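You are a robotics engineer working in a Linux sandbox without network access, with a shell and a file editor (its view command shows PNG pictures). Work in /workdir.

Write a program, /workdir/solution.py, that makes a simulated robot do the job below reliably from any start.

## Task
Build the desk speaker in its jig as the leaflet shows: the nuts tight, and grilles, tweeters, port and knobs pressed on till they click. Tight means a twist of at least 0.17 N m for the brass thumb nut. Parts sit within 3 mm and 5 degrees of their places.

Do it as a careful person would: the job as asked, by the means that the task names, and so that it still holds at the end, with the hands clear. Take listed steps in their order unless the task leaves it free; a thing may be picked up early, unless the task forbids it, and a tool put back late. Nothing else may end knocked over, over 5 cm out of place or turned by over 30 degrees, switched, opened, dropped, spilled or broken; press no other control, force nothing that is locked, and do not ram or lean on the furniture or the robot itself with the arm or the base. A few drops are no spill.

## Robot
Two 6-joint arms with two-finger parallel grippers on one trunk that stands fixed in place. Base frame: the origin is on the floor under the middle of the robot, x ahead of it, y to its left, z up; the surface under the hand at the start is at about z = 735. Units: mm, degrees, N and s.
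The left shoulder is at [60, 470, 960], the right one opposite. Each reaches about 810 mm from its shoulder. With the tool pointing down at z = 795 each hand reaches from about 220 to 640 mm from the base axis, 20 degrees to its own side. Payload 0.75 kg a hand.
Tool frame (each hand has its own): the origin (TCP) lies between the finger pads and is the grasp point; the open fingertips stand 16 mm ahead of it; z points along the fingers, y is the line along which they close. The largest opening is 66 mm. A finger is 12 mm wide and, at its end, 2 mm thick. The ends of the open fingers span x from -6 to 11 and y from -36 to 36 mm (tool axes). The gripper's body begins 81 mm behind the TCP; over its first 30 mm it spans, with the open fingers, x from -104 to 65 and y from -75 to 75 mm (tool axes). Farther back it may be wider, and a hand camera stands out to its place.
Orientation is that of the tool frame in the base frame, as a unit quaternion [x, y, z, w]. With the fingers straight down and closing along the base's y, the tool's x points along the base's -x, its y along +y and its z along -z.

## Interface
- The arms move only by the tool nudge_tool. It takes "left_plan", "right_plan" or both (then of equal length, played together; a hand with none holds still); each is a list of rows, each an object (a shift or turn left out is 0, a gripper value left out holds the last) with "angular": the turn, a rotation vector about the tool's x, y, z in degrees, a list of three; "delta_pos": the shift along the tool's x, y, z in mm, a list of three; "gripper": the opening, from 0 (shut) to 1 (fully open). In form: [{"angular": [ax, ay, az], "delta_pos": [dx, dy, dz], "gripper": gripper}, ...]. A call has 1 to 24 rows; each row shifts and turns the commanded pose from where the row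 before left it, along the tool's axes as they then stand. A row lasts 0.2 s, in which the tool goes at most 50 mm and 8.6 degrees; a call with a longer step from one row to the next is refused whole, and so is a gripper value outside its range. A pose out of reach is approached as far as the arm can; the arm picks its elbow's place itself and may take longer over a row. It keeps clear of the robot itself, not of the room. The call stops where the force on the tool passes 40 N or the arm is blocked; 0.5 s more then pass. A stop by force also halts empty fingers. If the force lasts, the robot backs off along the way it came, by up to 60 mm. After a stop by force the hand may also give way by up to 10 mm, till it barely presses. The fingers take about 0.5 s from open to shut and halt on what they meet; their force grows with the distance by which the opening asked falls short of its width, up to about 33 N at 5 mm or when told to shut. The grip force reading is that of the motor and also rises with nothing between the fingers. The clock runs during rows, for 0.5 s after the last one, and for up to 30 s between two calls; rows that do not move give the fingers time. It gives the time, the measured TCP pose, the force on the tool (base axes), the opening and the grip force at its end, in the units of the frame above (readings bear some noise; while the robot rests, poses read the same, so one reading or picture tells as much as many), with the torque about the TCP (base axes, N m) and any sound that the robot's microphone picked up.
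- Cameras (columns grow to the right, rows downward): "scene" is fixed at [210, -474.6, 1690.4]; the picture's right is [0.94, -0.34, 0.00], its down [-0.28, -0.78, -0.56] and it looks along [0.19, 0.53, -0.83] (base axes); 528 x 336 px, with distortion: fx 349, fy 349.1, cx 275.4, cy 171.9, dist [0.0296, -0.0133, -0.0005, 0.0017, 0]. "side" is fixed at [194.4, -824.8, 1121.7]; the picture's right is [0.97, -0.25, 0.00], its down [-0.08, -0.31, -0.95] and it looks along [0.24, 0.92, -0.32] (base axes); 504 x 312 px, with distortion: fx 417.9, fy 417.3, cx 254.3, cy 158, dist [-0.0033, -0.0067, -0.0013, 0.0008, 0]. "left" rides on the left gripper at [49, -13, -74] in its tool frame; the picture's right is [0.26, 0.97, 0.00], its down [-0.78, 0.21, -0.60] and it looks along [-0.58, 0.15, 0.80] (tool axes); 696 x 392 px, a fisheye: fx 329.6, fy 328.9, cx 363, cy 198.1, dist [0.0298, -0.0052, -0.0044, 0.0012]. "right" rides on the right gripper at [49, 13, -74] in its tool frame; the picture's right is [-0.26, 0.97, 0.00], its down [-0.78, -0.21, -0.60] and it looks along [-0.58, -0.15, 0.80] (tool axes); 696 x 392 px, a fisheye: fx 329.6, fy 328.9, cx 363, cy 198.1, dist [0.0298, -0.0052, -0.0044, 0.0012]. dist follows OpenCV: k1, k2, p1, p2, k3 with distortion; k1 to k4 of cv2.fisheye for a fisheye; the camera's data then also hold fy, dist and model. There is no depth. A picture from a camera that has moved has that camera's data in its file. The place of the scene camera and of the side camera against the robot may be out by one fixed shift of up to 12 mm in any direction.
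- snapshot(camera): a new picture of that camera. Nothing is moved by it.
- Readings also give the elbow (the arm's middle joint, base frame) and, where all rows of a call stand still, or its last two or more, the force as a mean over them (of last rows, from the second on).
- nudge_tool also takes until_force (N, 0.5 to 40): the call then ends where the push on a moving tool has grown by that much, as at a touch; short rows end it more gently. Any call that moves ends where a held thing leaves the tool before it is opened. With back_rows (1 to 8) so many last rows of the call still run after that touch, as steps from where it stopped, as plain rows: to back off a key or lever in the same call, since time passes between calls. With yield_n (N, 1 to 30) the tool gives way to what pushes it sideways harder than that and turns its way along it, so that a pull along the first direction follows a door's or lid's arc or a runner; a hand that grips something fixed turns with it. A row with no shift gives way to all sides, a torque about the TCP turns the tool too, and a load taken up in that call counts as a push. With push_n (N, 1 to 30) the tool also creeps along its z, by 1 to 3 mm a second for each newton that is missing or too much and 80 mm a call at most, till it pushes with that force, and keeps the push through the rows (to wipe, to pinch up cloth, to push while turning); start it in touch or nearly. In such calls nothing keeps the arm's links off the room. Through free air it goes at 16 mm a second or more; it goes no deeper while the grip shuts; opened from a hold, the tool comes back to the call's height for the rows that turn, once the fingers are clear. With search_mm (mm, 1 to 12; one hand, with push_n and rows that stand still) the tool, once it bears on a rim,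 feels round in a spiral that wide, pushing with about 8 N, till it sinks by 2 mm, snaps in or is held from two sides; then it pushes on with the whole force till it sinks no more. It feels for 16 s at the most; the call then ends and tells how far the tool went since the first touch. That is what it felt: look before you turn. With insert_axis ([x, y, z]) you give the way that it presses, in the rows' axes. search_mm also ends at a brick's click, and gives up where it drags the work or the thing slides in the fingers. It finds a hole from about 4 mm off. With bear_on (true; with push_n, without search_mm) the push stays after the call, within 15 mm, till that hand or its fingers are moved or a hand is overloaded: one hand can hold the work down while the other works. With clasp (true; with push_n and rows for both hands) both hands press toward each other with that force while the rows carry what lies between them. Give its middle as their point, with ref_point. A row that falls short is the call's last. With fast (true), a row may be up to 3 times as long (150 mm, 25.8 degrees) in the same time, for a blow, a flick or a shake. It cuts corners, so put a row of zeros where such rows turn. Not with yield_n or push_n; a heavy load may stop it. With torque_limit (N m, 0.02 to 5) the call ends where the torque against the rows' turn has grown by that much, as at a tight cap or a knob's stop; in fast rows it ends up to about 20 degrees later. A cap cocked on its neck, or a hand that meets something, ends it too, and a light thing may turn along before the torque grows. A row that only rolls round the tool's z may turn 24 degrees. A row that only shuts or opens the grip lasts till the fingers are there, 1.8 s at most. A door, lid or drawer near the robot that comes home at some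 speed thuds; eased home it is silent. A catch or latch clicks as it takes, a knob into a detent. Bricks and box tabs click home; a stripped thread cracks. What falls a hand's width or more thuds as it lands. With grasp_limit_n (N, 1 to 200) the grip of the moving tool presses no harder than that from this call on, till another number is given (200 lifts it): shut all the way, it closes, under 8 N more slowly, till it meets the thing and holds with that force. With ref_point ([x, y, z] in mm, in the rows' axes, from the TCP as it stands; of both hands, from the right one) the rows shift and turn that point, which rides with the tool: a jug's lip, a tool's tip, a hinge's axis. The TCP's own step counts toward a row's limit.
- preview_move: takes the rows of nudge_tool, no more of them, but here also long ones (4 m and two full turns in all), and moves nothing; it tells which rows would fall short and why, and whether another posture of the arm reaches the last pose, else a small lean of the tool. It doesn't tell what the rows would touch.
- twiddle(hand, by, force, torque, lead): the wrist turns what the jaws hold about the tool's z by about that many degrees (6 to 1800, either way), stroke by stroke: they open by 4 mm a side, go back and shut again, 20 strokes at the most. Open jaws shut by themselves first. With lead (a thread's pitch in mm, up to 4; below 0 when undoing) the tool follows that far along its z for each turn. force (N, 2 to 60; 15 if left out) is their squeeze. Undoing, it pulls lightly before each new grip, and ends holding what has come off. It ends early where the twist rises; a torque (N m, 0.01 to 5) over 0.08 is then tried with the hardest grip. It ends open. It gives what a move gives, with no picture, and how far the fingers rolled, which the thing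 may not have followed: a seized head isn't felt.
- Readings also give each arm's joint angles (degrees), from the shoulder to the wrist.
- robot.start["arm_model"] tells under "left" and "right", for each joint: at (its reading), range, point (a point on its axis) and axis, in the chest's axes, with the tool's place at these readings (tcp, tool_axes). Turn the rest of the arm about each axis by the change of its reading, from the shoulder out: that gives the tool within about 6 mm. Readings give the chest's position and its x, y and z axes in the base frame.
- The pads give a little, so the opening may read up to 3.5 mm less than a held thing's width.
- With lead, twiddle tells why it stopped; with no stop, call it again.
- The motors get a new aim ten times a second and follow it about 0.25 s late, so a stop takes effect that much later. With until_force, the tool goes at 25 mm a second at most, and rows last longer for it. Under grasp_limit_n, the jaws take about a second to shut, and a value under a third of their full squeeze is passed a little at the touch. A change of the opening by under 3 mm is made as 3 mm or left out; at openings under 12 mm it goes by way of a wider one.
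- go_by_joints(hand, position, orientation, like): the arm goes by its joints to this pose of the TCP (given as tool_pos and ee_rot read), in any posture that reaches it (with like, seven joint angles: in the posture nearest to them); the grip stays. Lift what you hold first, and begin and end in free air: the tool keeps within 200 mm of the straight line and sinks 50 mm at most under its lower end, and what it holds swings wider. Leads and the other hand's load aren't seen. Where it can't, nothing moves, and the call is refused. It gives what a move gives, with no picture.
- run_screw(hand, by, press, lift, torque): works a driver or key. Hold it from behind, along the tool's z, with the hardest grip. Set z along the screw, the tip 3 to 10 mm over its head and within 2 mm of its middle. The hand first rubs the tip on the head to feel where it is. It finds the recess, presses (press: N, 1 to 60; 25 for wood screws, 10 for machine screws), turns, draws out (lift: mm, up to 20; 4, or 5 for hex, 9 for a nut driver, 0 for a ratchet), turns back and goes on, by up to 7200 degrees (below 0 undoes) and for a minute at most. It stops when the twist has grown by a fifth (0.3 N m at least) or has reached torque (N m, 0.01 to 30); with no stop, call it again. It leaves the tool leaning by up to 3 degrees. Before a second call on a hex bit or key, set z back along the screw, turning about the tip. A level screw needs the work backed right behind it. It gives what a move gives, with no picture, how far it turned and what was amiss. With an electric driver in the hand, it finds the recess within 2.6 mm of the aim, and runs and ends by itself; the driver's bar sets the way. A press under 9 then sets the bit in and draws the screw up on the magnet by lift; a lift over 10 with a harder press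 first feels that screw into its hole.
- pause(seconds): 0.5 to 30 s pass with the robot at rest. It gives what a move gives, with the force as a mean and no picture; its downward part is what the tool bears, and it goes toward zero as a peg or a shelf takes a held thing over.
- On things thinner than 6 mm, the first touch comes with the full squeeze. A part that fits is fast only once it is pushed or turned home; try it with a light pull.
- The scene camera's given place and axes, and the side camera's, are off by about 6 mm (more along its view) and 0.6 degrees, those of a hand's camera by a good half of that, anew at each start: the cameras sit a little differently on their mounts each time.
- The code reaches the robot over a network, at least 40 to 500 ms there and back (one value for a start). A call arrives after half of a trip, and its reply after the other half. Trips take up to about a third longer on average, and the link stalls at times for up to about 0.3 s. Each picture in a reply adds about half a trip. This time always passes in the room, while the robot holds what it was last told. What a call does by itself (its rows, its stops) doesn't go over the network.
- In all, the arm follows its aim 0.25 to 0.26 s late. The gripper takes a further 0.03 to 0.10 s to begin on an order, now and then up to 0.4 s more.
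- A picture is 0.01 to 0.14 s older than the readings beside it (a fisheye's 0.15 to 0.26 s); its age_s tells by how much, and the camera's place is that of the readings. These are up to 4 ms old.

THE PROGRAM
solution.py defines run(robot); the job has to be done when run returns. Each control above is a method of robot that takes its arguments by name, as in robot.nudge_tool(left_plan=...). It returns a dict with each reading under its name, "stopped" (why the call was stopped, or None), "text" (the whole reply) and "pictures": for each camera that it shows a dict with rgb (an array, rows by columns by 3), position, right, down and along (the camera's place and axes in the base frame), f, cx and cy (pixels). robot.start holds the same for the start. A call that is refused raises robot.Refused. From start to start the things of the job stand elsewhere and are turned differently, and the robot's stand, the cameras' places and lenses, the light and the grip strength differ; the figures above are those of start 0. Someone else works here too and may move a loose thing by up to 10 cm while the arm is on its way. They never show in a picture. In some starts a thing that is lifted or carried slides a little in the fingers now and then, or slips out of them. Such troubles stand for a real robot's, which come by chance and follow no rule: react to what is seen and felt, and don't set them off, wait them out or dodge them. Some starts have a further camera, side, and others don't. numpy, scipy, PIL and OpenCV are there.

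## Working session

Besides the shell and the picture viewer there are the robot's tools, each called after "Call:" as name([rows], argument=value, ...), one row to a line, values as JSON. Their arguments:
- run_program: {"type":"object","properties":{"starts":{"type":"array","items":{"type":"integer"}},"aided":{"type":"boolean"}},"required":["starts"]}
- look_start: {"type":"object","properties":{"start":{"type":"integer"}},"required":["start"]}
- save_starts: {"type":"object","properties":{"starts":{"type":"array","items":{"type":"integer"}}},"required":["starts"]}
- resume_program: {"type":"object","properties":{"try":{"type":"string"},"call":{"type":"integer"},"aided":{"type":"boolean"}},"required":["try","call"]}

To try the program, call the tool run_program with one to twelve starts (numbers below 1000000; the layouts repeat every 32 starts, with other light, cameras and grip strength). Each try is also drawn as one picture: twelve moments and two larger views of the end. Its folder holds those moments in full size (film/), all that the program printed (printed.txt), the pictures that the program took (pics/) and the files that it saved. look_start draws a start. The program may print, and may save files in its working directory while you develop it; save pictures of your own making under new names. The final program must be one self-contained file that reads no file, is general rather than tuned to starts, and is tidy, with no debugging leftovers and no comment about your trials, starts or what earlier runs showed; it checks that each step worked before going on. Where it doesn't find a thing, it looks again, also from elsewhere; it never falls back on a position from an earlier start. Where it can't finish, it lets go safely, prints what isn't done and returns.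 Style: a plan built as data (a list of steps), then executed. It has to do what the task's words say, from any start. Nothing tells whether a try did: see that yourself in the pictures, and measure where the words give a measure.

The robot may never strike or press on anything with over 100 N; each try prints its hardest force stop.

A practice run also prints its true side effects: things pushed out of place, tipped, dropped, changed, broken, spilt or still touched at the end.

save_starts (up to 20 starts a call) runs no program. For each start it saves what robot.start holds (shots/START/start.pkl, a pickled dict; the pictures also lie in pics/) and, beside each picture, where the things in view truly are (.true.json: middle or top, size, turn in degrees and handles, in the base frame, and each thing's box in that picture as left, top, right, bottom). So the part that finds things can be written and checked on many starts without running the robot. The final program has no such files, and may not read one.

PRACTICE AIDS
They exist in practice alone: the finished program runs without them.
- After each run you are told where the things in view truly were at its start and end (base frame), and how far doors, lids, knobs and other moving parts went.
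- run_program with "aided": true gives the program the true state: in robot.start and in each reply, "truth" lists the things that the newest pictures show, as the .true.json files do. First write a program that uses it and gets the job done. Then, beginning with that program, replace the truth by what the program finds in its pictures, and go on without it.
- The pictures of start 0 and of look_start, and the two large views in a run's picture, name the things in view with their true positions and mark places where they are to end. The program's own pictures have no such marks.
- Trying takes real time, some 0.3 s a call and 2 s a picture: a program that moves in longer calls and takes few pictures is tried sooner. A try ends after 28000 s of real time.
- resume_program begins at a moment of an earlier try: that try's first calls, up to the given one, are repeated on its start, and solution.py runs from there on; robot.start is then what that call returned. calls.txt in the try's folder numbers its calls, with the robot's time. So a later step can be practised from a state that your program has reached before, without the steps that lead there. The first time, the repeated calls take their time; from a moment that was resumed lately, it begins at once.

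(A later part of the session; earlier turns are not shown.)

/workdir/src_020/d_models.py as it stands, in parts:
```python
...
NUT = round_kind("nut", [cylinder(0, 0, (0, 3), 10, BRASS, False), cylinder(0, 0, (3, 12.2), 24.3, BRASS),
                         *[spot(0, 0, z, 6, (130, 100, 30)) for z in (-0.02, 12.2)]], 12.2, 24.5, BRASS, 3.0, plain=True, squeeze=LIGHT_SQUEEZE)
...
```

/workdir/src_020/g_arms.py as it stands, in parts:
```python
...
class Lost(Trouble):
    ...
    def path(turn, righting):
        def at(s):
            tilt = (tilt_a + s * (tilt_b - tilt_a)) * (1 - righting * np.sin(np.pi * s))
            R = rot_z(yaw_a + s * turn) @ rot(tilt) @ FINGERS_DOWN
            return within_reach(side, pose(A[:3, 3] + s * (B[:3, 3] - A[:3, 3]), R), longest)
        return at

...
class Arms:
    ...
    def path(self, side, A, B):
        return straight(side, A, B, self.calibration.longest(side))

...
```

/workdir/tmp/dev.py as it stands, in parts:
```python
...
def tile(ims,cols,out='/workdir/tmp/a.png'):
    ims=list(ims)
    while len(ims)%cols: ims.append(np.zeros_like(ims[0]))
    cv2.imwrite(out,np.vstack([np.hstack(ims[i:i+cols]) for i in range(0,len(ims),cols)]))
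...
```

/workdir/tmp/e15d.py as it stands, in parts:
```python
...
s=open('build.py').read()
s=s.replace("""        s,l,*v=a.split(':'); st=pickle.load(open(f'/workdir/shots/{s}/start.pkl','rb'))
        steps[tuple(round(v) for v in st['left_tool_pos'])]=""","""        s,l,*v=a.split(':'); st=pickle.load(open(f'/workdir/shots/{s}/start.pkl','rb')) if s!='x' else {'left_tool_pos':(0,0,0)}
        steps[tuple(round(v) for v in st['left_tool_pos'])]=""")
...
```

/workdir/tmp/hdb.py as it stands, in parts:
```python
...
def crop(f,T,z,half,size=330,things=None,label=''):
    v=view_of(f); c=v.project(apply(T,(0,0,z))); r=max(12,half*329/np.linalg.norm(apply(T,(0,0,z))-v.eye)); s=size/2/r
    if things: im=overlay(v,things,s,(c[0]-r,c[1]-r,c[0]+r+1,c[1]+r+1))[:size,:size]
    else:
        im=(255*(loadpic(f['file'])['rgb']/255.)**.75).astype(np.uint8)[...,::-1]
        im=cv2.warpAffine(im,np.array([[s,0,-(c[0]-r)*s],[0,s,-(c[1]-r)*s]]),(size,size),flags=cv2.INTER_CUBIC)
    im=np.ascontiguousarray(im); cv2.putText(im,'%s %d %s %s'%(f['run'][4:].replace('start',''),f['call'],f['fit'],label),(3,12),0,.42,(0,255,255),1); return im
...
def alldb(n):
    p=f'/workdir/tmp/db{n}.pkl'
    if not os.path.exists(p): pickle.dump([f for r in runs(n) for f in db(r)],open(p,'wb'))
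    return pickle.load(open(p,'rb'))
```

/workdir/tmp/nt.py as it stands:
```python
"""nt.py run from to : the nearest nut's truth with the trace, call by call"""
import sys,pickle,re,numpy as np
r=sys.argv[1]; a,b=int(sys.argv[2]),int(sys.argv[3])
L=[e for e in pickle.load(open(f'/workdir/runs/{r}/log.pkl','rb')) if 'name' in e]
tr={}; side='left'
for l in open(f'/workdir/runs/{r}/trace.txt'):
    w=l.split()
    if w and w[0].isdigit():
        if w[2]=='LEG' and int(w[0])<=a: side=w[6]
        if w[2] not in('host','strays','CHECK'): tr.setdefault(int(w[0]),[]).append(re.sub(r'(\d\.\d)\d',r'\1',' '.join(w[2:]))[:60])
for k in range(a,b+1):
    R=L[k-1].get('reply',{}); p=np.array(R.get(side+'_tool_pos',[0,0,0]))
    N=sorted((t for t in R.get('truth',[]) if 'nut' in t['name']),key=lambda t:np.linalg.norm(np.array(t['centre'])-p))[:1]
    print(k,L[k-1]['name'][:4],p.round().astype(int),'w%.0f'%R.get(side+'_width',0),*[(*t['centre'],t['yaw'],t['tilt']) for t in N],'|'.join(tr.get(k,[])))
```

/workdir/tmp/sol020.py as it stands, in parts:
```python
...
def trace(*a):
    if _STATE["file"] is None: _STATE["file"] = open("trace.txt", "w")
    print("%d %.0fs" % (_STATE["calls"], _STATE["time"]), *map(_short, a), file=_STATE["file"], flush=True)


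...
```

```bash
cd /workdir/tmp; python nt.py 020_start88 476 505; python nt.py 020_start88 1153 1178
```

```text
476 snap [0 0 0] w0 (367.0, -140.0, 741.0, 74.0, 0) held nut 0.9 56 [0.0 -0.0 -0.2 -0.0 -0.0 0.0] 1.0 [0.0 0.0 -|line up [1.0 0.2 0.3 0.0 0.0 -0.2]
477 nudg [476  10 841] w23 (480.0, 9.0, 829.0, -37.0, 1) settle [-0.2 0.0 0.2 0.0 -0.0 0.0]
478 nudg [476  10 839] w23 (480.0, 10.0, 826.0, -38.0, 0) feed 6.5 [-0.1 0.6 8.9 0.2 0.0 0.0]
479 nudg [476  10 838] w23 (480.0, 10.0, 826.0, -38.0, 0) feed 4.4 [-0.0 0.7 8.5 0.2 -0.0 0.0]|dropped [-0.0 0.7 8.5 0.2 -0.0 0.0] 22.8
480 nudg [476  10 838] w23 (480.0, 10.0, 826.0, -38.0, 0) lean [-0.0 0.6 8.3 0.0 -0.2 0.1]
481 nudg [476  10 835] w23 (480.0, 9.0, 826.0, -37.0, 0) scrub 0 0.1 -0.0 5.0 [-0.3 0.0 0.3]
482 nudg [475   6 834] w23 (479.0, 9.0, 826.0, -38.0, 0) scrub 1.5 -1.5 -4.7 4.2 [-0.9 0.2 0.1]
483 nudg [463  15 833] w17 (479.0, 9.0, 826.0, -84.0, 0) stroke 3.9 -0.0 [-10.6 4.9 -5.0] 16.9|centred [-3.3 2.0]
484 nudg [472   9 836] w36 (479.0, 9.0, 826.0, -84.0, 0) 
485 snap [0 0 0] w0 (367.0, -140.0, 741.0, 74.0, 0) seated nut 0.9 79 0.8 [-0.6 0.3 2.2 0.3 -0.8 -0.0]
486 nudg [463  16 835] w17 (479.0, 9.0, 826.0, -142.0, 0) stroke 6.3 -0.0 [-9.6 3.8 -4.6] 17.0|centred [-4.0 2.2]
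487 nudg [472  10 836] w36 (479.0, 9.0, 826.0, -142.0, 0) 
488 nudg [463  16 834] w17 (479.0, 9.0, 826.0, 178.0, 0) SAID nudge_tool stopped in row 9 (right hand): the held thin|stroke 6.1 0.0 [-9.4 3.2 -5.6] 16.9|centred [-4.0 2.2]
489 nudg [463  16 834] w36 (479.0, 9.0, 826.0, 178.0, 0) 
490 nudg [465  20 870] w36 (479.0, 9.0, 826.0, 178.0, 0) 
491 go_b [465  20 870] w36 (479.0, 9.0, 826.0, 178.0, 0) 
492 nudg [472   9 856] w36 (479.0, 9.0, 826.0, 178.0, 0) 
493 nudg [471  10 837] w36 (479.0, 9.0, 826.0, 178.0, 0) 
494 nudg [462  15 834] w17 (479.0, 9.0, 826.0, 134.0, 0) SAID nudge_tool stopped in row 9 (right hand): the held thin|stroke 6.0 -0.0 [-9.1 2.9 -7.1] 17.2|centred [-4.0 2.2]
495 nudg [462  16 833] w35 (479.0, 9.0, 826.0, 133.0, 0) 
496 nudg [463  19 869] w35 (479.0, 9.0, 826.0, 133.0, 0) 
497 go_b [463  19 867] w35 (479.0, 9.0, 826.0, 133.0, 0) 
498 nudg [471   9 857] w35 (479.0, 9.0, 826.0, 133.0, 0) 
499 nudg [471   9 836] w35 (479.0, 9.0, 826.0, 133.0, 0) 
500 nudg [462  16 835] w17 (479.0, 9.0, 826.0, 87.0, 0) SAID nudge_tool stopped in row 9 (right hand): the held thin|stroke 5.8 -0.0 [-8.9 3.4 -5.6] 16.8|centred [-4.0 2.2]
501 nudg [462  16 835] w36 (479.0, 9.0, 826.0, 87.0, 0) 
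502 nudg [464  19 869] w36 (479.0, 9.0, 826.0, 87.0, 0) 
503 go_b [464  19 869] w36 (479.0, 9.0, 826.0, 87.0, 0) 
504 nudg [472   8 856] w36 (479.0, 9.0, 826.0, 87.0, 0) 
505 nudg [472   8 836] w36 (479.0, 9.0, 826.0, 87.0, 0) 
1153 nudg [573   8 859] w24 (579.0, 13.0, 850.0, 29.0, 1) 
1154 snap [0 0 0] w0 (479.0, 10.0, 820.0, -69.0, 0) held nut 0.8 56 [-3.5 -0.0 0.8 -0.0 0.0 0.0] 0.8 [-3.7 -0.0 |line up [0.8 -5.6 -16.5 -0.0 0.0 -0.4]
1155 nudg [573   4 841] w24 (580.0, 8.0, 832.0, 28.0, 1) 
1156 snap [0 0 0] w0 (479.0, 10.0, 820.0, -69.0, 0) held nut 0.8 55 [-0.2 -0.0 0.3 -0.0 0.0 0.0] 0.8 [-0.2 -0.0 |line up [-0.1 -1.2 1.2 0.1 0.0 0.0]
1157 nudg [572   3 838] w24 (580.0, 7.0, 829.0, 28.0, 0) settle [-0.3 0.1 -0.8 -0.1 -0.1 0.0]
1158 nudg [573   3 836] w24 (580.0, 8.0, 828.0, 28.0, 1) feed 5.4 [0.0 0.6 8.3 0.1 -0.0 0.1]|dropped [0.0 0.6 8.3 0.1 -0.0 0.1] 24.4
1159 nudg [572   0 832] w24 (579.0, 5.0, 827.0, 26.0, 22) lean [-0.8 -2.6 3.9 -1.1 -0.2 0.3]
1160 nudg [572   0 832] w22 (579.0, 6.0, 832.0, 15.0, 40) SAID nudge_tool stopped in row 8 (right hand): the held thin|centred [0.0 0.0]
1161 nudg [572   0 834] w35 (581.0, -5.0, 826.0, -10.0, 90) 
1162 nudg [575   2 870] w35 (581.0, -5.0, 826.0, -10.0, 90) 
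1163 go_b [575   2 870] w35 (581.0, -5.0, 826.0, -10.0, 90) 
1164 nudg [574   6 855] w35 (581.0, -5.0, 826.0, -10.0, 90) 
1165 nudg [574   6 835] w35 (581.0, -5.0, 826.0, -10.0, 90) 
1166 snap [0 0 0] w0 (479.0, 10.0, 820.0, -69.0, 0) seated nut 0.2 22 0.1 [-0.2 -3.4 1.3 -5.8 -3.2 0.0]
1167 nudg [566  16 838] w22 (566.0, 6.0, 826.0, -70.0, 89) stroke 6.8 -0.0 [-3.7 1.3 -5.7] 22.4|centred [-1.2 0.5]
1168 nudg [572   6 835] w35 (571.0, -4.0, 826.0, -47.0, 90) 
1169 nudg [567  14 840] w19 (565.0, 2.0, 826.0, -107.0, 90) stroke 6.6 0.0 [-1.1 -0.0 -3.3] 19.2|centred [-1.1 0.1]
1170 nudg [572   5 834] w35 (566.0, -2.0, 826.0, -117.0, 90) 
1171 nudg [562  16 836] w0 (481.0, 11.0, 820.0, -69.0, 0) stroke 6.5 -0.0 [-5.7 1.4 -7.2] 0.0|centred [-1.1 0.1]
1172 nudg [562  16 836] w36 (481.0, 11.0, 820.0, -69.0, 0) 
1173 nudg [560  17 856] w36 (481.0, 11.0, 820.0, -69.0, 0) 
1174 go_b [560  17 856] w36 (481.0, 11.0, 820.0, -69.0, 0) 
1175 nudg [573   6 855] w36 (481.0, 11.0, 820.0, -69.0, 0) 
1176 nudg [572   5 833] w36 (481.0, 11.0, 820.0, -69.0, 0) 
1177 snap [0 0 0] w0 (558.0, -75.0, 741.0, 69.0, 180) seated nut 0.4 34 0.1 [-9.6 -0.7 13.0 -2.3 6.9 0.0]
1178 nudg [572   5 849] w30 (481.0, 11.0, 820.0, -69.0, 0) LOST nut it has fallen off its stud
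```

```bash
cd /workdir/tmp; cat > n4.py <<'E'
"""contact offsets against the true stud; capture; pad jumps"""
import pickle,numpy as np,sys,re,glob,os
from scipy.spatial.transform import Rotation
np.set_printoptions(suppress=True,precision=1,linewidth=200)
def nums(s): return np.array([float(x) for x in re.findall(r'-?\d+\.?\d*',s)])
rows=[]
for r in sorted(os.path.basename(d) for n in sys.argv[1:] for d in glob.glob(f'/workdir/runs/{n}_start*') if os.path.isdir(d)):
    L=[e for e in pickle.load(open(f'/workdir/runs/{r}/log.pkl','rb')) if 'name' in e]
    tr={}
    for l in open(f'/workdir/runs/{r}/trace.txt'):
        w=l.split()
        if w and w[0].isdigit(): tr.setdefault(int(w[0]),[]).append(w[2:])
    legs=[(n,t) for n in sorted(tr) for t in tr[n] if t[0]=='LEG']
    def get(n,name): return [np.array(t['centre']+[t['yaw'],t['tilt']]) for t in L[n-1].get('reply',{}).get('truth',[]) if name in t['name']]
    for (n,t),(m,_) in zip(legs,legs[1:]+[(len(L),0)]):
        if t[1]!='nut' or t[3]!='screw_on': continue
        side=t[4]; seat=nums(' '.join(t[7:]))[4:6]
        later=[p[:2] for k in range(n,len(L)) for p in get(k,'nut') if np.linalg.norm(p[:2]-seat)<8 and 820<=p[2]<=826 and p[4]==0][:40]
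        if len(later)<10: continue
        S=np.mean(later,0); s='%s %d %s p%s:'%(r[1:3]+r[9:],n,side[0],t[5]); last=None; seq=[]
        for k in range(n+1,m):
            N=[p for p in get(k,'nut') if np.linalg.norm(p[:2]-seat)<12]
            if not N or L[k-1]['name']=='snapshot': continue
            R=Rotation.from_quat(L[k-1]['reply'][side+'_ee_rot']).as_matrix(); y=R[:2,1]/np.linalg.norm(R[:2,1]); x=np.array([-y[1],y[0]]); x*=np.sign(x@R[:2,0])
            o=N[0][:2]-S; h=N[0][2]-820; tag=''.join(q[0][0] for q in tr.get(k,[]) if q[0] in('settle','feed','lean','scrub','stroke')).replace('s','S' if any(q[0]=='settle' for q in tr.get(k,[])) else 's')
            P=sorted(get(k,'pad'),key=lambda p:p[1]); B=get(k,'baffle')
            seq.append((tag,o@x,o@y,h,N[0][4],np.array(P)[:,:2] if len(P)==2 else None))
            if h<=6 and N[0][4]<1.5 and np.linalg.norm(o)<2: break
        if not seq or seq[0][3]<9: continue
        P=[q[5] for q in seq if q[5] is not None]; j=np.linalg.norm(P[-1]-P[0],axis=1).max() if P else -1
        show=[q for q in seq if q[3]<=11][-5:] if seq[-1][3]<=6 else [q for q in seq if q[3]<=11][:5]
        if len(show)<2: show=seq[-2:]
        print(s,' '.join('%s(%.0f %.0f h%d%s)'%(q[0],q[1],q[2],q[3],' t%d'%q[4] if q[4]>1 else '') for q in show).replace('-0 ','0 '),'J%.1f'%j)
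E
python n4.py 019 020
```

```text
Traceback (most recent call last):
  File "/workdir/tmp/n4.py", line 3, in <module>
    from scipy.spatial.transform import Rotation
  File "scipy/spatial/_ckdtree.pyx", line 11, in init scipy.spatial._ckdtree
  File "/workdir/tmp/nt.py", line 3, in <module>
    r=sys.argv[1]; a,b=int(sys.argv[2]),int(sys.argv[3])
                                            ~~~~~~~~^^^
IndexError: list index out of range
```

```bash
cd /workdir/tmp; mv nt.py ntr.py; rm -rf __pycache__/nt.*; python n4.py 019 020
```

```text
1913 120 l p0: S(2 -1 h12) f(1 -1 h6) J0.0
1913 190 l p0: S(0 1 h11) S(1 1 h9) f(0 0 h6) J0.0
1913 285 r p28: f(2 -2 h8 t6) l(4 -1 h8 t6) s(2 -4 h8 t6) s(6 2 h8 t6) s(-1 -1 h6) J0.0
1913 368 r p40: S(2 -1 h9) f(1 0 h9) f(1 -1 h8 t9) f(-2 0 h8 t20) l(0 1 h6) J0.0
1916 46 l p24: S(1 -2 h11) f(1 -2 h6) J0.0
1916 129 l p24: S(-2 0 h10 t2) f(-2 0 h8) l(-1 -1 h6) J0.0
1916 231 r p0: S(-1 0 h10) S(2 1 h10) S(-1 -1 h11) f(1 0 h6) J0.0
1916 299 r p0: S(0 4 h9) S(0 2 h9) f(0 0 h6) J0.0
192 85 l p0: S(3 -1 h10) f(2 -1 h6) J0.0
192 171 l p16: S(1 -1 h10) f(-1 -1 h6) J0.0
192 235 r p16: l(1 -2 h9) s(1 -6 h8 t2) s(4 2 h8 t5) s(-1 -2 h6) s(0 0 h6) J0.0
1920 92 l p0: S(3 -3 h10) f(3 -3 h8) l(1 -2 h8 t3) s(0 -2 h6) s(0 -1 h6) J0.0
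1920 159 l p8: S(1 1 h9) S(-1 -1 h9 t2) S(1 0 h9 t2) f(0 0 h6) J0.0
1920 230 r p0: S(1 -2 h8) S(1 -2 h9 t4) f(1 -1 h6) J0.0
1920 318 r p28: (-1 -3 h15) S(0 -2 h6) J0.0
2066 284 l p0: (2 0 h14) S(1 0 h6) J1.0
2066 346 l p16: f(3 -1 h8) f(3 -3 h8 t3) l(4 -1 h8 t11) s(4 -2 h8 t13) s(4 5 h8 t29) J0.0
2066 386 l p16: (1 0 h11 t2) S(1 -1 h11) S(1 0 h10) S(0 -1 h10) f(-1 -1 h6) J0.0
2066 482 r p16: S(-1 2 h10) f(-1 2 h8) l(-1 2 h8) s(0 0 h6) J3.2
2066 581 r p32: S(2 1 h12) f(-1 0 h6) J1.0
2070 614 r p0: S(-2 2 h9) S(-1 0 h9) f(-1 0 h8) f(1 0 h6) J3.6
2070 675 r p32: S(3 2 h10) S(3 2 h10) f(3 3 h8 t3) f(2 0 h6) J1.0
2072 341 l p0: S(0 0 h9) S(0 -2 h9) S(1 -1 h8 t2) f(1 -1 h6) J2.2
2072 395 l p0: S(-3 1 h8 t3) S(-3 0 h9 t4) S(3 0 h9) S(1 0 h9) f(0 -1 h6) J1.4
2072 475 r p0: l(-3 -4 h8 t2) s(-2 -7 h8 t3) s(-7 -1 h8 t5) s(-2 -6 h8 t5) s(0 0 h6) J3.6
2072 536 r p16: S(-1 1 h8) S(-3 0 h9) f(-2 0 h9 t5) f(-1 0 h9 t5) l(0 0 h6) J1.0
2074 375 l p8: S(3 -2 h9) S(2 -2 h9) f(1 -1 h6) J1.4
2074 468 l p28: s(6 7 h4 t14) s(10 0 h3 t15) s(11 -2 h4 t14) s(8 6 h3 t13) s(9 2 h3 t14) J2.2
2074 514 l p0: S(2 -2 h10) f(2 -2 h6) f(2 -2 h6) l(2 -2 h6) s(1 -2 h6) J0.0
2074 577 r p0: S(0 0 h11) S(1 0 h11) f(1 -1 h6) J1.4
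2074 656 r p28: f(-1 -1 h9) f(-1 -1 h8) l(1 0 h8 t4) J0.0
2074 690 r p28: S(-2 -1 h10) f(-3 -2 h8 t6) f(-3 -2 h8 t11) l(-1 1 h6) J2.2
2075 354 l p8: S(2 -1 h9) f(2 -1 h6) J0.0
2075 426 l p0: S(0 0 h8) S(0 0 h8 t2) S(0 -1 h8 t2) f(0 -1 h6) J1.4
2075 488 r p0: S(2 -1 h10) f(2 -3 h8) l(3 -1 h8) s(0 -2 h6) J1.0
2076 354 l p0: S(0 0 h10) f(0 0 h6) J1.0
2076 410 l p8: S(-3 3 h9) S(-4 1 h9) S(-4 1 h9) S(-2 1 h10) f(-1 1 h6) J0.0
2076 485 r p0: S(-3 2 h9) S(-2 1 h11) f(0 -1 h8) f(0 -1 h6) J1.0
2076 629 r p16: S(0 3 h9) f(0 0 h6) J1.0
2078 379 l p0: S(0 0 h8) S(2 1 h10) S(0 2 h9 t2) S(1 1 h10 t2) f(0 0 h6) J3.2
2078 463 l p8: S(-1 2 h10) S(0 1 h10) S(-1 2 h9) S(-1 1 h10) f(0 0 h6) J0.0
2078 532 r p0: f(0 0 h8) f(0 0 h6) J2.2
2078 597 r p24: S(2 3 h9) S(2 2 h11) f(2 2 h8) f(0 0 h6) J1.0
2079 284 l p0: S(2 0 h10) f(1 0 h6) J1.0
2079 351 l p0: S(0 0 h8) S(0 0 h7) S(3 1 h10) S(1 1 h10) f(0 0 h6) J1.0
2079 427 r p8: S(4 0 h9) S(4 -1 h9) f(5 -2 h8 t13) f(5 -1 h7 t19) l(4 0 h7 t20) J0.0
2079 481 r p0: S(2 -2 h10) f(2 -2 h8 t2) f(2 -2 h7 t16) f(2 -2 h7 t16) l(3 -1 h7 t16) J0.0
2079 524 r p0: f(1 -2 h8) l(2 -2 h8 t5) s(0 -5 h8 t4) s(4 1 h8 t4) s(-1 -1 h6) J0.0
2079 604 r p24: S(1 -1 h9) S(1 -1 h9) S(0 -1 h9) f(-1 -1 h6) J1.0
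2081 320 l p0: S(3 -2 h10) S(2 1 h9) f(3 -2 h8) l(1 -1 h8 t2) s(1 0 h6) J1.0
2081 393 l p20: (1 0 h13) S(0 0 h6) J0.0
2081 477 r p0: S(2 1 h10) f(3 0 h8 t4) l(1 1 h8 t4) s(5 -3 h8 t8) s(-1 1 h6) J2.2
2081 542 r p32: S(2 0 h8) S(2 0 h8) f(1 -1 h8) l(3 1 h8 t9) s(3 -3 h8 t12) J1.0
2081 584 r p28: (2 -1 h11) S(0 -1 h8 t2) f(0 -1 h6) J1.0
2082 277 l p0: S(-1 -1 h10) f(0 0 h6) J1.0
2082 379 l p20: S(1 0 h10) f(0 0 h6) J1.0
2082 451 r p0: l(-3 -2 h8 t4) s(-2 -3 h8 t4) s(-4 3 h8 t4) s(-3 -5 h8 t4) s(0 0 h6) J3.2
2082 506 r p0: S(-1 3 h9) S(-1 2 h8) f(0 0 h6) J2.0
2085 419 l p0: S(2 0 h10) f(2 0 h6) J0.0
2085 482 l p24: (0 -1 h10) S(0 -1 h9) S(-1 -1 h8) f(-1 -1 h6) J0.0
2085 581 r p0: S(3 -2 h10) S(3 -2 h9) f(3 -3 h8) l(-1 -1 h6) J3.2
2088 272 l p0: S(2 0 h10) f(1 0 h6) J1.0
2088 336 l p16: (1 0 h10) S(-1 1 h9) S(0 1 h11) S(0 1 h10) f(0 0 h6) J0.0
2088 419 r p28: S(0 0 h9) S(1 -1 h9) S(0 -2 h9) S(1 -1 h9) f(0 -2 h8) J0.0
2088 463 r p20: S(0 -1 h9) f(-1 -1 h6) J1.4
```

```bash
cd /workdir/tmp; cat ../src/e_kin* | head -120; cat > n5.py <<'E'
"""joint lags in slow downward moves in free air"""
from dev import *
import os,re
def nums(s): return np.array([float(x) for x in re.findall(r'-?\d+\.?\d*',s)])
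P=[];S=[]
for d in sorted(glob.glob('/workdir/runs/020_start*')):
    if not os.path.isdir(d): continue
    prev=None; kind=''
    for l in open(d+'/trace.txt'):
        w=l.split()
        if len(w)<3 or not w[0].isdigit(): continue
        if w[2]=='LEG': kind=w[3]
        if w[2]=='feed':
            n=nums(' '.join(w[3:])); e=np.r_[n[1:3],n[3]-n[0]]
            if prev and prev[0]==int(w[0])-1 and kind in('pad','port','driver') and n[0]>8 and abs(e[2])<2.3: P.append(np.r_[prev[1],e])
            prev=(int(w[0]),e)
P=np.array(P); print(len(P),P.mean(0),P.std(0),[np.corrcoef(P[:,i],P[:,i+3])[0,1].round(2) for i in range(3)])
E
python n5.py
```

```text
# ---------------------------------------------------------------------------------------------
# The arms' geometry, and what the cameras teach about where the hands truly are
# ---------------------------------------------------------------------------------------------

SIDES = ("left", "right")
SHOULDER = {"left": np.array([60.0, 470.0, 960.0]), "right": np.array([60.0, -470.0, 960.0])}
UPPER_ARM, FOREARM, HAND = np.array([59.55, 0.0, 300.0]), 300.0, 199.7
LONGEST_STRETCH, STRAIGHTEST_ELBOW, LOWEST_SHOULDER = 603.5, 26.0, 68.6
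JOINT_SIGNS = {"left": np.array([-1, 1, 1, -1, 1, -1]), "right": np.ones(6)}
FINGERS_DOWN = np.diag([-1.0, 1.0, -1.0])


def pointing(yaw=0.0, pitch=0.0):
    """Fingers down, pitched away from the camera's side."""
    return rot_z(yaw) @ rot_y(-pitch) @ FINGERS_DOWN


def chain(side, q):
    """A point on each joint's axis, the axes, and the tool's pose."""
    waist = rot_z(q[0])
    upper = waist @ rot_y(q[1])
    fore = upper @ rot_y(q[2])
    rolled = fore @ rot_z(q[3])
    bent = rolled @ rot_y(q[4])
    elbow = SHOULDER[side] + upper @ UPPER_ARM
    wrist = elbow + FOREARM * fore[:, 2]
    points = np.array([SHOULDER[side], SHOULDER[side], elbow, wrist, wrist, wrist])
    axes = np.array([UP, waist[:, 1], waist[:, 1], fore[:, 2], rolled[:, 1], bent[:, 2]])
    return points, axes, pose(wrist + HAND * bent[:, 2], bent @ rot_z(q[5]))


def wrist_of(T):
    return T[:3, 3] - HAND * T[:3, 2]


def stretch(side, T):
    return float(np.linalg.norm(wrist_of(T) - SHOULDER[side]))


def joints_of(side, T, longest=605.7):
    """The six joint angles that give the pose, or come nearest to it."""
    w = wrist_of(T) - SHOULDER[side]
    upper, crook = np.linalg.norm(UPPER_ARM), np.arctan2(UPPER_ARM[0], UPPER_ARM[2])
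    cosine = (min(w @ w, longest ** 2) - upper ** 2 - FOREARM ** 2) / (2 * upper * FOREARM)
    bend = np.arccos(np.clip(cosine, -1, 1))
    lift = np.arctan2(np.hypot(w[0], w[1]), w[2]) - np.arctan2(FOREARM * np.sin(bend), upper + FOREARM * cosine)
    arm = np.degrees([np.arctan2(w[1], w[0]), lift - crook, bend + crook])
    M = (rot_z(arm[0]) @ rot_y(arm[1] + arm[2])).T @ T[:3, :3]
    hand = np.arctan2(M[1, 2], M[0, 2]), np.arccos(np.clip(M[2, 2], -1, 1)), np.arctan2(M[2, 1], -M[2, 0])
    return np.r_[arm, np.degrees(hand)]


def jacobian(side, q, point):
    """How a point of the hand shifts (mm) and turns (degrees) for a degree of each joint."""
    points, axes, _ = chain(side, q)
    return np.vstack([np.radians(np.cross(axes, point - points)).T, axes.T])


def blended_joints(side, angles, T):
    """The joint angles that best agree with their own coarse readings and with the tool's read pose."""
    q = np.array(angles, float)[[0, 1, 3, 4, 5, 6]] * JOINT_SIGNS[side]
    tool = chain(side, q)[2]
    weights = 1 / np.array([0.06, 0.06, 0.06, 0.06, 0.06, 0.06])
    J = jacobian(side, q, tool[:3, 3]) * weights[:, None]
    return q + np.linalg.solve(J.T @ J + np.eye(6) / 0.035 ** 2, J.T @ (twist_between(tool, T, tool[:3, 3]) * weights))


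def weight_torques(side, q):
    """The torque (N m) of the arm's own weight about each joint."""
    points, axes, tool = chain(side, q)
    centres = np.array([(points[1] + 2 * points[2]) / 3, (points[2] + points[3]) / 2, apply(tool, (-15, 0, -115))])
    masses = np.array([0.8, 0.75, 0.9]) * (np.array([1, 2, 5]) >= np.arange(6)[:, None])
    arms = masses @ centres - masses.sum(1)[:, None] * points
    return 0.00981 * (arms[:, 0] * axes[:, 1] - arms[:, 1] * axes[:, 0])


def picture_pose(picture):
    axes = np.array([picture["right"], picture["down"], picture["along"]], float).T
    return pose(picture["position"], Rotation.from_matrix(axes).as_matrix())


class Calibration:
    """A Kalman filter over each arm's joint offsets, its sag, its camera's turn, and the cabinet's place."""

    ARM_GUESS = [0, 0, 0, 0, 0, 0, 0, 0, -0.3, 0, -0.15, 0]
    ARM_DOUBT = [2.0, 1.5, 2.0, 2.0, 2.0, 2.0, 0.12, 0.2, 0.5, 0.3, 0.3, 0.3]
    MISFIT = np.diag(np.square([0.7, 0.7, 0.7, 0.15, 0.15, 0.15]))
    USUAL_TORQUES = np.array([7.5, 3.5, 0.15])

    def __init__(self):
        self.x = np.r_[self.ARM_GUESS * 2, 0.0, 0.0, 0.0]
        self.P = np.diag(np.square(self.ARM_DOUBT * 2 + [30.0, 30.0, 5.0]))
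        self.mount = {}

    def _own(self, side, x=None):
        return (self.x if x is None else x)[12 * SIDES.index(side):][:12]

    def _errors(self, side, q, x=None):
        own = self._own(side, x)
        errors = own[:6].copy()
        errors[[1, 2, 4]] += own[6:9] * (weight_torques(side, q)[[1, 2, 4]] - self.USUAL_TORQUES)
        return errors

    def tool(self, side, q, x=None):
        """The true pose of the tool when the joints read q."""
        return chain(side, q + self._errors(side, q, x))[2]

    def camera(self, side, q, x=None):
        return self.tool(side, q, x) @ turned(self.mount[side], rot(self._own(side, x)[9:]), TIP)

    def joints(self, side, T):
        """What the joints read when the tool is truly at T."""
        true = joints_of(side, T, LONGEST_STRETCH)
        return true - self._errors(side, true - self._errors(side, true))

    def longest(self, side):
        """How far the wrist truly is from the shoulder at the straightest that the elbow goes."""
        return stretch(side, chain(side, np.array([0, 0, STRAIGHTEST_ELBOW + self._own(side)[2], 0, 0, 0]))[2])

128 [-0.14  0.04 -0.65 -0.15 -0.01 -0.48] [0.72 0.7  1.29 0.58 0.62 0.86] [np.float64(0.36), np.float64(0.46), np.float64(0.28)]
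```

```bash
cd /workdir/tmp; python ntr.py 020_start72 409 417 | cut -c1-150; python ntr.py 020_start79 365 372| cut -c1-150;  python ntr.py 020_start78 392 400| cut -c1-150; python - <<'E'
import pickle,numpy as np
np.set_printoptions(suppress=True,precision=2,linewidth=200)
L=[e for e in pickle.load(open('/workdir/runs/020_start72/log.pkl','rb')) if 'name' in e]
for k in range(409,417):
    e=L[k-1]
    if 'left_plan' in e['kw']: print(k,e['reply']['left_joint angles'],e['reply']['left_tool_pos'],[(r.get('delta_pos'),r.get('angular')) for r in e['kw']['left_plan'] if r])
E
```

```text
409 nudg [531 156 846] w24 (530.0, 154.0, 833.0, -131.0, 0) 
410 snap [0 0 0] w0 (437.0, -371.0, 741.0, 17.0, 0) held nut 0.9 57 [-0.0 0.0 0.0 -0.0 -0.0 -0.0] 0.9 [-0.0 0.0 |line up [0.5 -0.2 -0.0 -0.0 -0.0 0.0]
411 nudg [530 156 841] w23 (529.0, 154.0, 828.0, -129.0, 3) settle [-1.1 0.8 -1.0 0.1 0.1 -0.0]
412 nudg [531 156 842] w23 (530.0, 154.0, 829.0, -129.0, 4) settle [-0.6 0.5 -0.6 0.0 0.1 -0.0]
413 nudg [530 153 842] w24 (528.0, 148.0, 829.0, -120.0, 1) settle [-0.9 -2.3 -0.6 -0.0 0.2 -0.1]
414 nudg [531 156 842] w24 (529.0, 150.0, 829.0, -120.0, 1) settle [-0.1 0.3 -0.8 0.2 0.1 -0.0]
415 nudg [531 155 838] w23 (530.0, 151.0, 826.0, -127.0, 0) feed 5.4 [0.1 -0.1 6.2 0.0 0.1 -0.0]
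416 nudg [531 155 838] w23 (530.0, 151.0, 826.0, -127.0, 0) feed 3.0 [0.0 -0.1 6.0 0.1 0.0 -0.2]|dropped [0.0 -0.1 6.0 0.1 0.0 -0.2] 23.0
417 nudg [531 155 838] w23 (530.0, 151.0, 826.0, -127.0, 0) lean [0.0 -0.1 6.0 0.0 -0.1 -0.1]
365 snap [0 0 0] w0 (373.0, -24.0, 741.0, 136.0, 0) held nut 0.9 60 [-0.0 -0.0 0.0 0.0 -0.0 -0.0] 0.9 [0.0 -0.0 |line up [-0.4 0.0 0.4 0.0 0.0 0.2]
366 nudg [528 207 842] w24 (529.0, 201.0, 828.0, -173.0, 1) settle [0.4 1.1 -1.9 -0.0 -0.2 0.0]
367 nudg [528 207 841] w24 (529.0, 201.0, 827.0, -172.0, 1) settle [0.5 1.0 -2.8 -0.0 -0.0 0.1]
368 nudg [528 204 844] w24 (528.0, 198.0, 830.0, -172.0, 1) settle [-0.0 -1.7 -0.1 -0.1 -0.2 0.0]
369 nudg [528 206 844] w24 (528.0, 200.0, 830.0, -172.0, 1) settle [0.3 -0.1 0.0 -0.0 -0.1 0.1]
370 nudg [529 207 840] w24 (529.0, 201.0, 826.0, -175.0, 0) feed 6.3 [1.1 0.5 7.3 -0.1 -0.4 0.1]
371 nudg [529 206 839] w24 (529.0, 201.0, 826.0, -175.0, 0) feed 3.0 [1.0 0.2 6.2 0.0 0.0 -0.0]|dropped [1.0 0.2 6.2 0.0 0.0 -0.0] 24.4
372 nudg [529 206 838] w24 (529.0, 201.0, 826.0, -175.0, 0) lean [0.8 0.0 5.1 -0.0 -0.0 -0.1]
392 nudg [427 202 848] w24 (428.0, 201.0, 834.0, 44.0, 0) 
393 snap [0 0 0] w0 (262.0, -146.0, 741.0, 64.0, 0) held nut 0.9 58 [0.1 0.0 -0.2 0.0 -0.0 -0.0] 0.9 [0.1 0.0 -0|line up [0.1 -0.1 -0.6 -0.2 -0.2 -0.0
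394 nudg [428 203 843] w23 (429.0, 201.0, 828.0, 56.0, 1) settle [0.8 0.9 -1.3 -0.0 -0.0 0.0]
395 nudg [427 200 845] w23 (428.0, 199.0, 830.0, 56.0, 1) settle [0.2 -1.2 0.5 -0.1 -0.2 0.1]
396 nudg [426 202 843] w23 (427.0, 201.0, 829.0, 56.0, 2) settle [-0.9 0.6 -0.7 0.1 0.0 -0.0]
397 nudg [427 202 845] w23 (428.0, 200.0, 830.0, 56.0, 2) settle [-0.1 0.0 0.5 0.0 -0.0 -0.0]
398 nudg [428 202 841] w23 (429.0, 201.0, 826.0, 52.0, 0) feed 6.8 [1.0 -0.1 8.1 -0.1 -0.3 -0.0]
399 nudg [428 201 840] w23 (429.0, 201.0, 826.0, 53.0, 0) feed 3.6 [1.0 -0.3 6.5 -0.1 -0.3 -0.0]|dropped [1.0 -0.3 6.5 -0.1 -0.3 -0.0] 23.0
400 nudg [428 201 840] w23 (429.0, 201.0, 826.0, 53.0, 0) lean [0.8 -0.2 6.4 0.0 -0.1 -0.0]
409 [34.1, 51.8, 0.0, 48.3, -0.9, 80.4, 110.2] [530.7, 155.5, 845.9] [([-0.2, 2.7, 7.0], [-0.44, -0.05, 0.15]), ([-0.6, -0.2, 5.7], [0.04, 0.0, -0.12]), ([-1.0, -0.4, 5.8], [0.09, -0.14, -0.1]), ([-0.3, -0.1, 2.9], [0.02, 0.01, -0.06])]
411 [34.0, 52.0, 0.0, 48.9, -0.9, 79.8, 110.2] [530.1, 156.0, 841.3] [([2.2, -0.2, -0.6], [0.14, 0.16, 0.17]), ([0.0, 1.4, 3.6], [-0.37, 0.05, -0.04]), ([0.1, -0.2, 0.9], [0.01, 0.01, -0.01])]
412 [34.0, 52.1, 0.0, 48.6, -0.9, 79.9, 110.2] [530.6, 155.7, 841.8] [([-0.2, -1.2, -2.9], [0.27, -0.06, 0.04]), ([0.4, -0.9, -0.5], [0.09, 0.04, -0.02]), ([0.1, -0.4, -0.3], [0.05, 0.01, -0.0])]
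413 [34.2, 52.5, 0.0, 47.8, -0.7, 80.3, 110.2] [530.4, 152.9, 841.7] [([-0.3, 0.8, 0.5], [-0.1, -0.04, 0.01]), ([0.3, -0.7, -0.4], [0.07, 0.03, -0.01]), ([0.2, -0.4, -0.1], [0.03, 0.01, -0.14])]
414 [34.1, 52.4, 0.0, 48.1, -1.0, 80.2, 110.2] [531.1, 155.5, 841.6] [([-0.2, -1.6, -15.1], [1.36, 0.5, 0.12]), ([-1.6, -0.6, -0.3], [0.1, -0.07, 0.06]), ([-0.8, -0.3, -0.1], [0.05, -0.04, -0.05])]
415 [34.1, 52.6, 0.0, 48.3, -0.8, 79.7, 110.1] [531.4, 155.1, 837.8] [([2.4, 3.9, 11.5], [-1.14, -0.2, 0.04]), ([-0.4, 1.9, 11.8], [-0.83, -0.22, -0.02]), ([-1.3, -0.5, 1.2], [0.04, 0.05, -0.16])]
416 [34.1, 52.6, 0.0, 48.4, -1.0, 79.6, 110.1] [531.3, 155.0, 837.7] [([1.5, -1.7, -9.6], [0.84, 0.2, 0.08]), ([0.0, -2.0, -8.1], [1.04, 0.19, -0.02]), ([0.0, 0.0, 0.9], [0.05, 0.0, -0.02])]
```

```bash
cd /workdir/tmp; awk '$1>=649 && $1<=670' ../runs/020_start85/trace.txt | cut -c1-200 | grep -v "host\|down\|CHECK"; cat ../src/h_bench* | sed -n 95,232p; cat > n6.py <<'E'
from hdb import *
D=[f for f in alldb('020') if f['run']=='020_start85' and 650<f['call']<682 and f['fit'] in('stray','sight','held','seated') and f['poses']]
ims=[crop(f,f['poses'][0],6,22,300) for f in D]+[crop(f,f['poses'][0],6,22,300,[(NUT.shape,f['poses'][0])]) for f in D]
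print([(f['call'],f['fit']) for f in D]); tile(ims,len(D))
E
python n6.py
```

```text
649 1409s SAID nudge_tool stopped in row 7 (right hand): the held thing left the tool; the commanded pose is now the measured one heard: thud | stopped in row 7 (right hand): the held thing left the t
649 1409s LOST nut it slipped out of the fingers
653 1414s strays [(0.94, 0, [545.0, -265.0, 734.0]), (0.94, 0, [545.0, -265.0, 734.0]), (0.94, 0, [545.0, -265.0, 734.0]), (0.94, 0, [545.0, -265.0, 734.0])]
653 1414s look for nut [558.1 -224.0 735.0] 0.94 (0 [545.1 -265.1 734.2] -0.00)
656 1423s strays [(0.87, 0, [543.0, -265.0, 736.0]), (0.87, 0, [543.0, -265.0, 736.0]), (0.86, 0, [543.0, -265.0, 735.0]), (0.86, 0, [543.0, -265.0, 735.0])]
656 1423s look for nut [545.1 -265.1 734.2] 0.87 (0 [543.2 -265.2 735.5] -0.00)
656 1423s LEG nut 3.65 screw_on right 0 240 [543.2 -265.2 735.5] 90.00 [530.8 -192.1 813.0] 149.67
659 1431s sight nut 0.80 70 0.75 [2.16 -0.56 -1.63 -0.01 -0.05 -0.00]
661 1434s sight nut 0.70 60 0.58 [-0.29 0.84 -1.20 0.01 -0.01 -0.00]
663 1438s shut 24.40 7.20 [1.06 0.22 1.09]
667 1445s held nut 0.81 51 [-0.22 -0.07 -0.16 0.00 -0.00 0.00] 0.81 [-0.22 -0.07 -0.17 0.01 -0.00 0.00]
667 1445s line up [1.86 -1.52 -15.0 -0.09 -0.31 -0.39]
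669 1447s held nut 0.83 53 [-0.01 0.03 -0.01 0.00 -0.00 -0.00] 0.83 [-0.00 0.04 -0.01 0.00 -0.00 -0.00]
669 1447s line up [1.02 0.15 0.08 0.11 0.21 -0.04]
670 1450s settle [-0.83 0.25 -1.70 -0.11 0.20 0.13]

    def things(self, *without):
        return [(self.host, self.cabinet), *self.others(*without)]

    def mark_fitted(self, part, seat):
        """Once the baffle is on, it and what it covers count as the cabinet."""
        part.fitted, part.T = True, self.cabinet @ seat
        if part.kind is BAFFLE:
            self.host, self.parts = CLOSED_CABINET, [part for part in self.parts if not part.fitted]

    def foreseen(self, part, plan):
        """The bench as it will be when a part's turn comes, if it is the last of its kind."""
        bench = Bench(self.calibration)
        bench.fixtures, bench.parts = self.fixtures, [Part(other.kind, other.T) for other in self.parts if other is not part]
        for step in plan:
            if bench.loose(step.kind):
                bench.mark_fitted(bench.loose(step.kind)[0], step.seat)
            elif step.kind is part.kind:
                break
        return bench

    def region(self):
        return np.array(KIT_REGION) + self.cabinet[:2, 3:]

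    def find_cabinet(self, views):
        fits = [(view.search(CABINET.shape, T, [12, 12, 12, 4, 4, 4], view.eye, 16), view) for view in views
                for _, T in candidates(view, CABINET, CABINET_REGION, yaws=np.arange(-30, 31, 3), most=3)]
        fit, view = max(fits, key=lambda pair: pair[0].share * min(pair[0].count, 400), default=(Fit(None), None))
        trace("cabinet", fit.share, fit.count)
        if fit.share < 0.62 or fit.count < 200:
            return False
        self.calibration.x[24:] = *fit.T[:2, 3], yaw_of(fit.T)
        self.calibration.learn(view.side, view.q, inv(view.T) @ fit.T, fit.information)
        return True

    def calibrate(self, views):
        """Learns the arms' errors from where the empty cabinet shows in the pictures."""
        for view in sorted(views, key=lambda view: np.linalg.norm(view.eye - self.cabinet[:3, 3])):
            view.recalibrate(self.calibration)
            fit = view.search(CABINET.shape, self.cabinet, [12, 12, 12, 4, 4, 4], view.eye, 50)
            trace("calibrate", view.side, fit.share, fit.count, twist_between(self.cabinet, fit.T, view.eye))
            if fit.share > 0.55 and fit.count > 100:
                self.calibration.learn(view.side, view.q, inv(view.T) @ fit.T, fit.information)

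    def find_parts(self, views):
        """Adds the parts that are still lacking, as far as the pictures show them."""
        for view in views:
            view.recalibrate(self.calibration)
        for kind in self.lacking():
            least = KIT[kind][1]
            region, things = self.region(), self.things()
            if kind.foot > TABLE or kind is PAD:
                region[0, 1] -= 45
            found = [pair for view in views for pair in sightings(view, kind, region, things, taken=things + self.fixtures)]
            trace("kind", kind.name)
            for T in best_places(found, least, max(14, 0.4 * min(kind.size))):
                if kind in self.lacking() and not any(
                        covers(kind.shape, part.T, T[:3, 3], 12) for part in self.loose(kind)):
                    self.add(kind, upright(*T[:2, 3], kind.foot, yaw_of(T)))

    def strays(self, view, kind, near, reach):
        """What the picture shows of a kind about a place: on the table, on its stand, or in or on the cabinet."""
        things, found = self.things(), []
        inner = CABINET_FOOT + (FACE if self.host is CLOSED_CABINET else FLOOR)
        for foot in {TABLE, kind.foot, inner}:
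            bounds = self.cabinet[:2, 3:] + CABINET_TOP if foot == inner else self.region()
            region = np.clip(near[:2, None] + (-reach, reach), *np.hsplit(bounds, 2))
            known = things[foot == inner:] + self.fixtures * (foot == TABLE)
            seen = [(score, kind, T) for score, T in sightings(view, kind, region, things, foot, known)]
            for place in odd_places(view, kind, region, foot, known + [(JIG, self.cabinet)]) if kind in TOPPLED else ():
                seen += fallen_sightings(view, kind, place, things)
            found += [triple for triple in seen if covers(self.host, self.cabinet, triple[2][:3, 3], 0) == (foot == inner)]
        return [(score * (0.9 + 0.25 * max(0, pattern_match(view, lying.shape, T, things)) + 0.05 * (lying is kind)), lying, T)
                for score, lying, T in found]

    def find_stray(self, view, kind, near, reach):
        """The best of the strays and its quality, which is the less the more often the fingers have missed there."""
        found = [(score * 0.85 ** sum(distance(T, U) < 40 for U in self.awkward), Part(lying, levelled(T)))
                 for score, lying, T in self.strays(view, kind, near, reach)]
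        trace("strays", [(round(float(score), 2), part.kind.tilt, part.T[:3, 3].round().tolist()) for score, part in sorted(found, key=lambda pair: -pair[0])[:4]])
        return max(found, key=lambda pair: pair[0], default=(0, None))

    def add(self, kind, T):
        if kind is FULL_RACK:
            self.fixtures.append((RACK, T))
            self.parts += [Part(DIVIDER, T @ pose((0, y, 0))) for y in RACK_SLOTS]
        else:
            self.fixtures += [(REST, T)] if kind is BAFFLE else []
            self.parts.append(Part(kind, T))

    def relief(self, *without):
        return Relief(self.things(*without) + self.fixtures + [(JIG, self.cabinet)], self.cabinet[0, 3] + STANDS_BEGIN)


class Relief:
    """A map of the heights of the things on the bench, as they are and grown by some margins."""

    CORNER, CELLS = np.array([100, -800]), (750, 1600)
    MARGINS, PENALTIES = (0, 2, 5, 11), np.array([20.0, 3.0, 1.2, 0.5])
    DEEPEST = 8.0  # the hand is somewhat slimmer than its points

    def __init__(self, things, stands):
        self.stands = stands
        heights = np.full(self.CELLS[::-1], TABLE - 1, np.float32)
        tops = [(apply(T, size[5] * UP)[2], self._outline(kind, size, T))
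                for shape, T in things for kind, size, _, _ in shape.solids]
        for top, outline in sorted(tops, key=lambda pair: pair[0]):
            cv2.fillConvexPoly(heights, np.rint(16 * (outline - self.CORNER)).astype(np.int32), float(top), shift=4)
        self.heights = np.array([cv2.dilate(heights, cv2.getStructuringElement(cv2.MORPH_ELLIPSE, (2 * m + 1,) * 2))
                                 for m in self.MARGINS])

    @staticmethod
    def _outline(kind, size, T):
        if kind == "box":
            return apply(T, size[[[0, 1, 5], [3, 1, 5], [3, 4, 5], [0, 4, 5]]])[:, :2]
        angle = np.linspace(0, 2 * np.pi, 20, False)
        return apply(T, size[[0, 1, 5]] + size[3] * np.c_[np.cos(angle), np.sin(angle), 0 * angle])[:, :2]

    def depths(self, points):
        """How far the points lie below the surface at the most, for each margin."""
        cells = np.clip(np.rint(points[:, :2] - self.CORNER).astype(int), 0, np.array(self.CELLS) - 1)
        return (self.heights[:, cells[:, 1], cells[:, 0]] - points[:, 2]).max(1)

    def top_under(self, point):
        """The height of the highest thing within a hand's breadth of a point."""
        return float(self.depths(point * (1, 1, 0) + np.array([(x, y, 0) for x in (-40, 0, 40) for y in (-40, 0, 40)]))[-1])

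    def overreach(self, points):
        """How far the points reach into where the leaflet and the other stands may be."""
        high = points[points[:, 2] > TABLE + 30]
        return (high[:, 0] - self.stands - np.minimum(0.3 * (high[:, 2] - TABLE), 35)).max(initial=0)

    def penalty(self, points):
        """What it counts against a pose that its points come near things, the stands or the trunk."""
        depths, near = self.depths(points), 0.08 * max(0, TRUNK_FRONT - points[:, 0].min())
        if depths[0] > self.DEEPEST:
            return np.inf
        return self.PENALTIES @ np.clip(depths / 8, 0, 5) ** 0.5 + 0.15 * self.overreach(points) + near
[(653, 'stray'), (656, 'stray'), (659, 'sight'), (661, 'sight'), (667, 'held'), (669, 'held'), (681, 'seated')]
```

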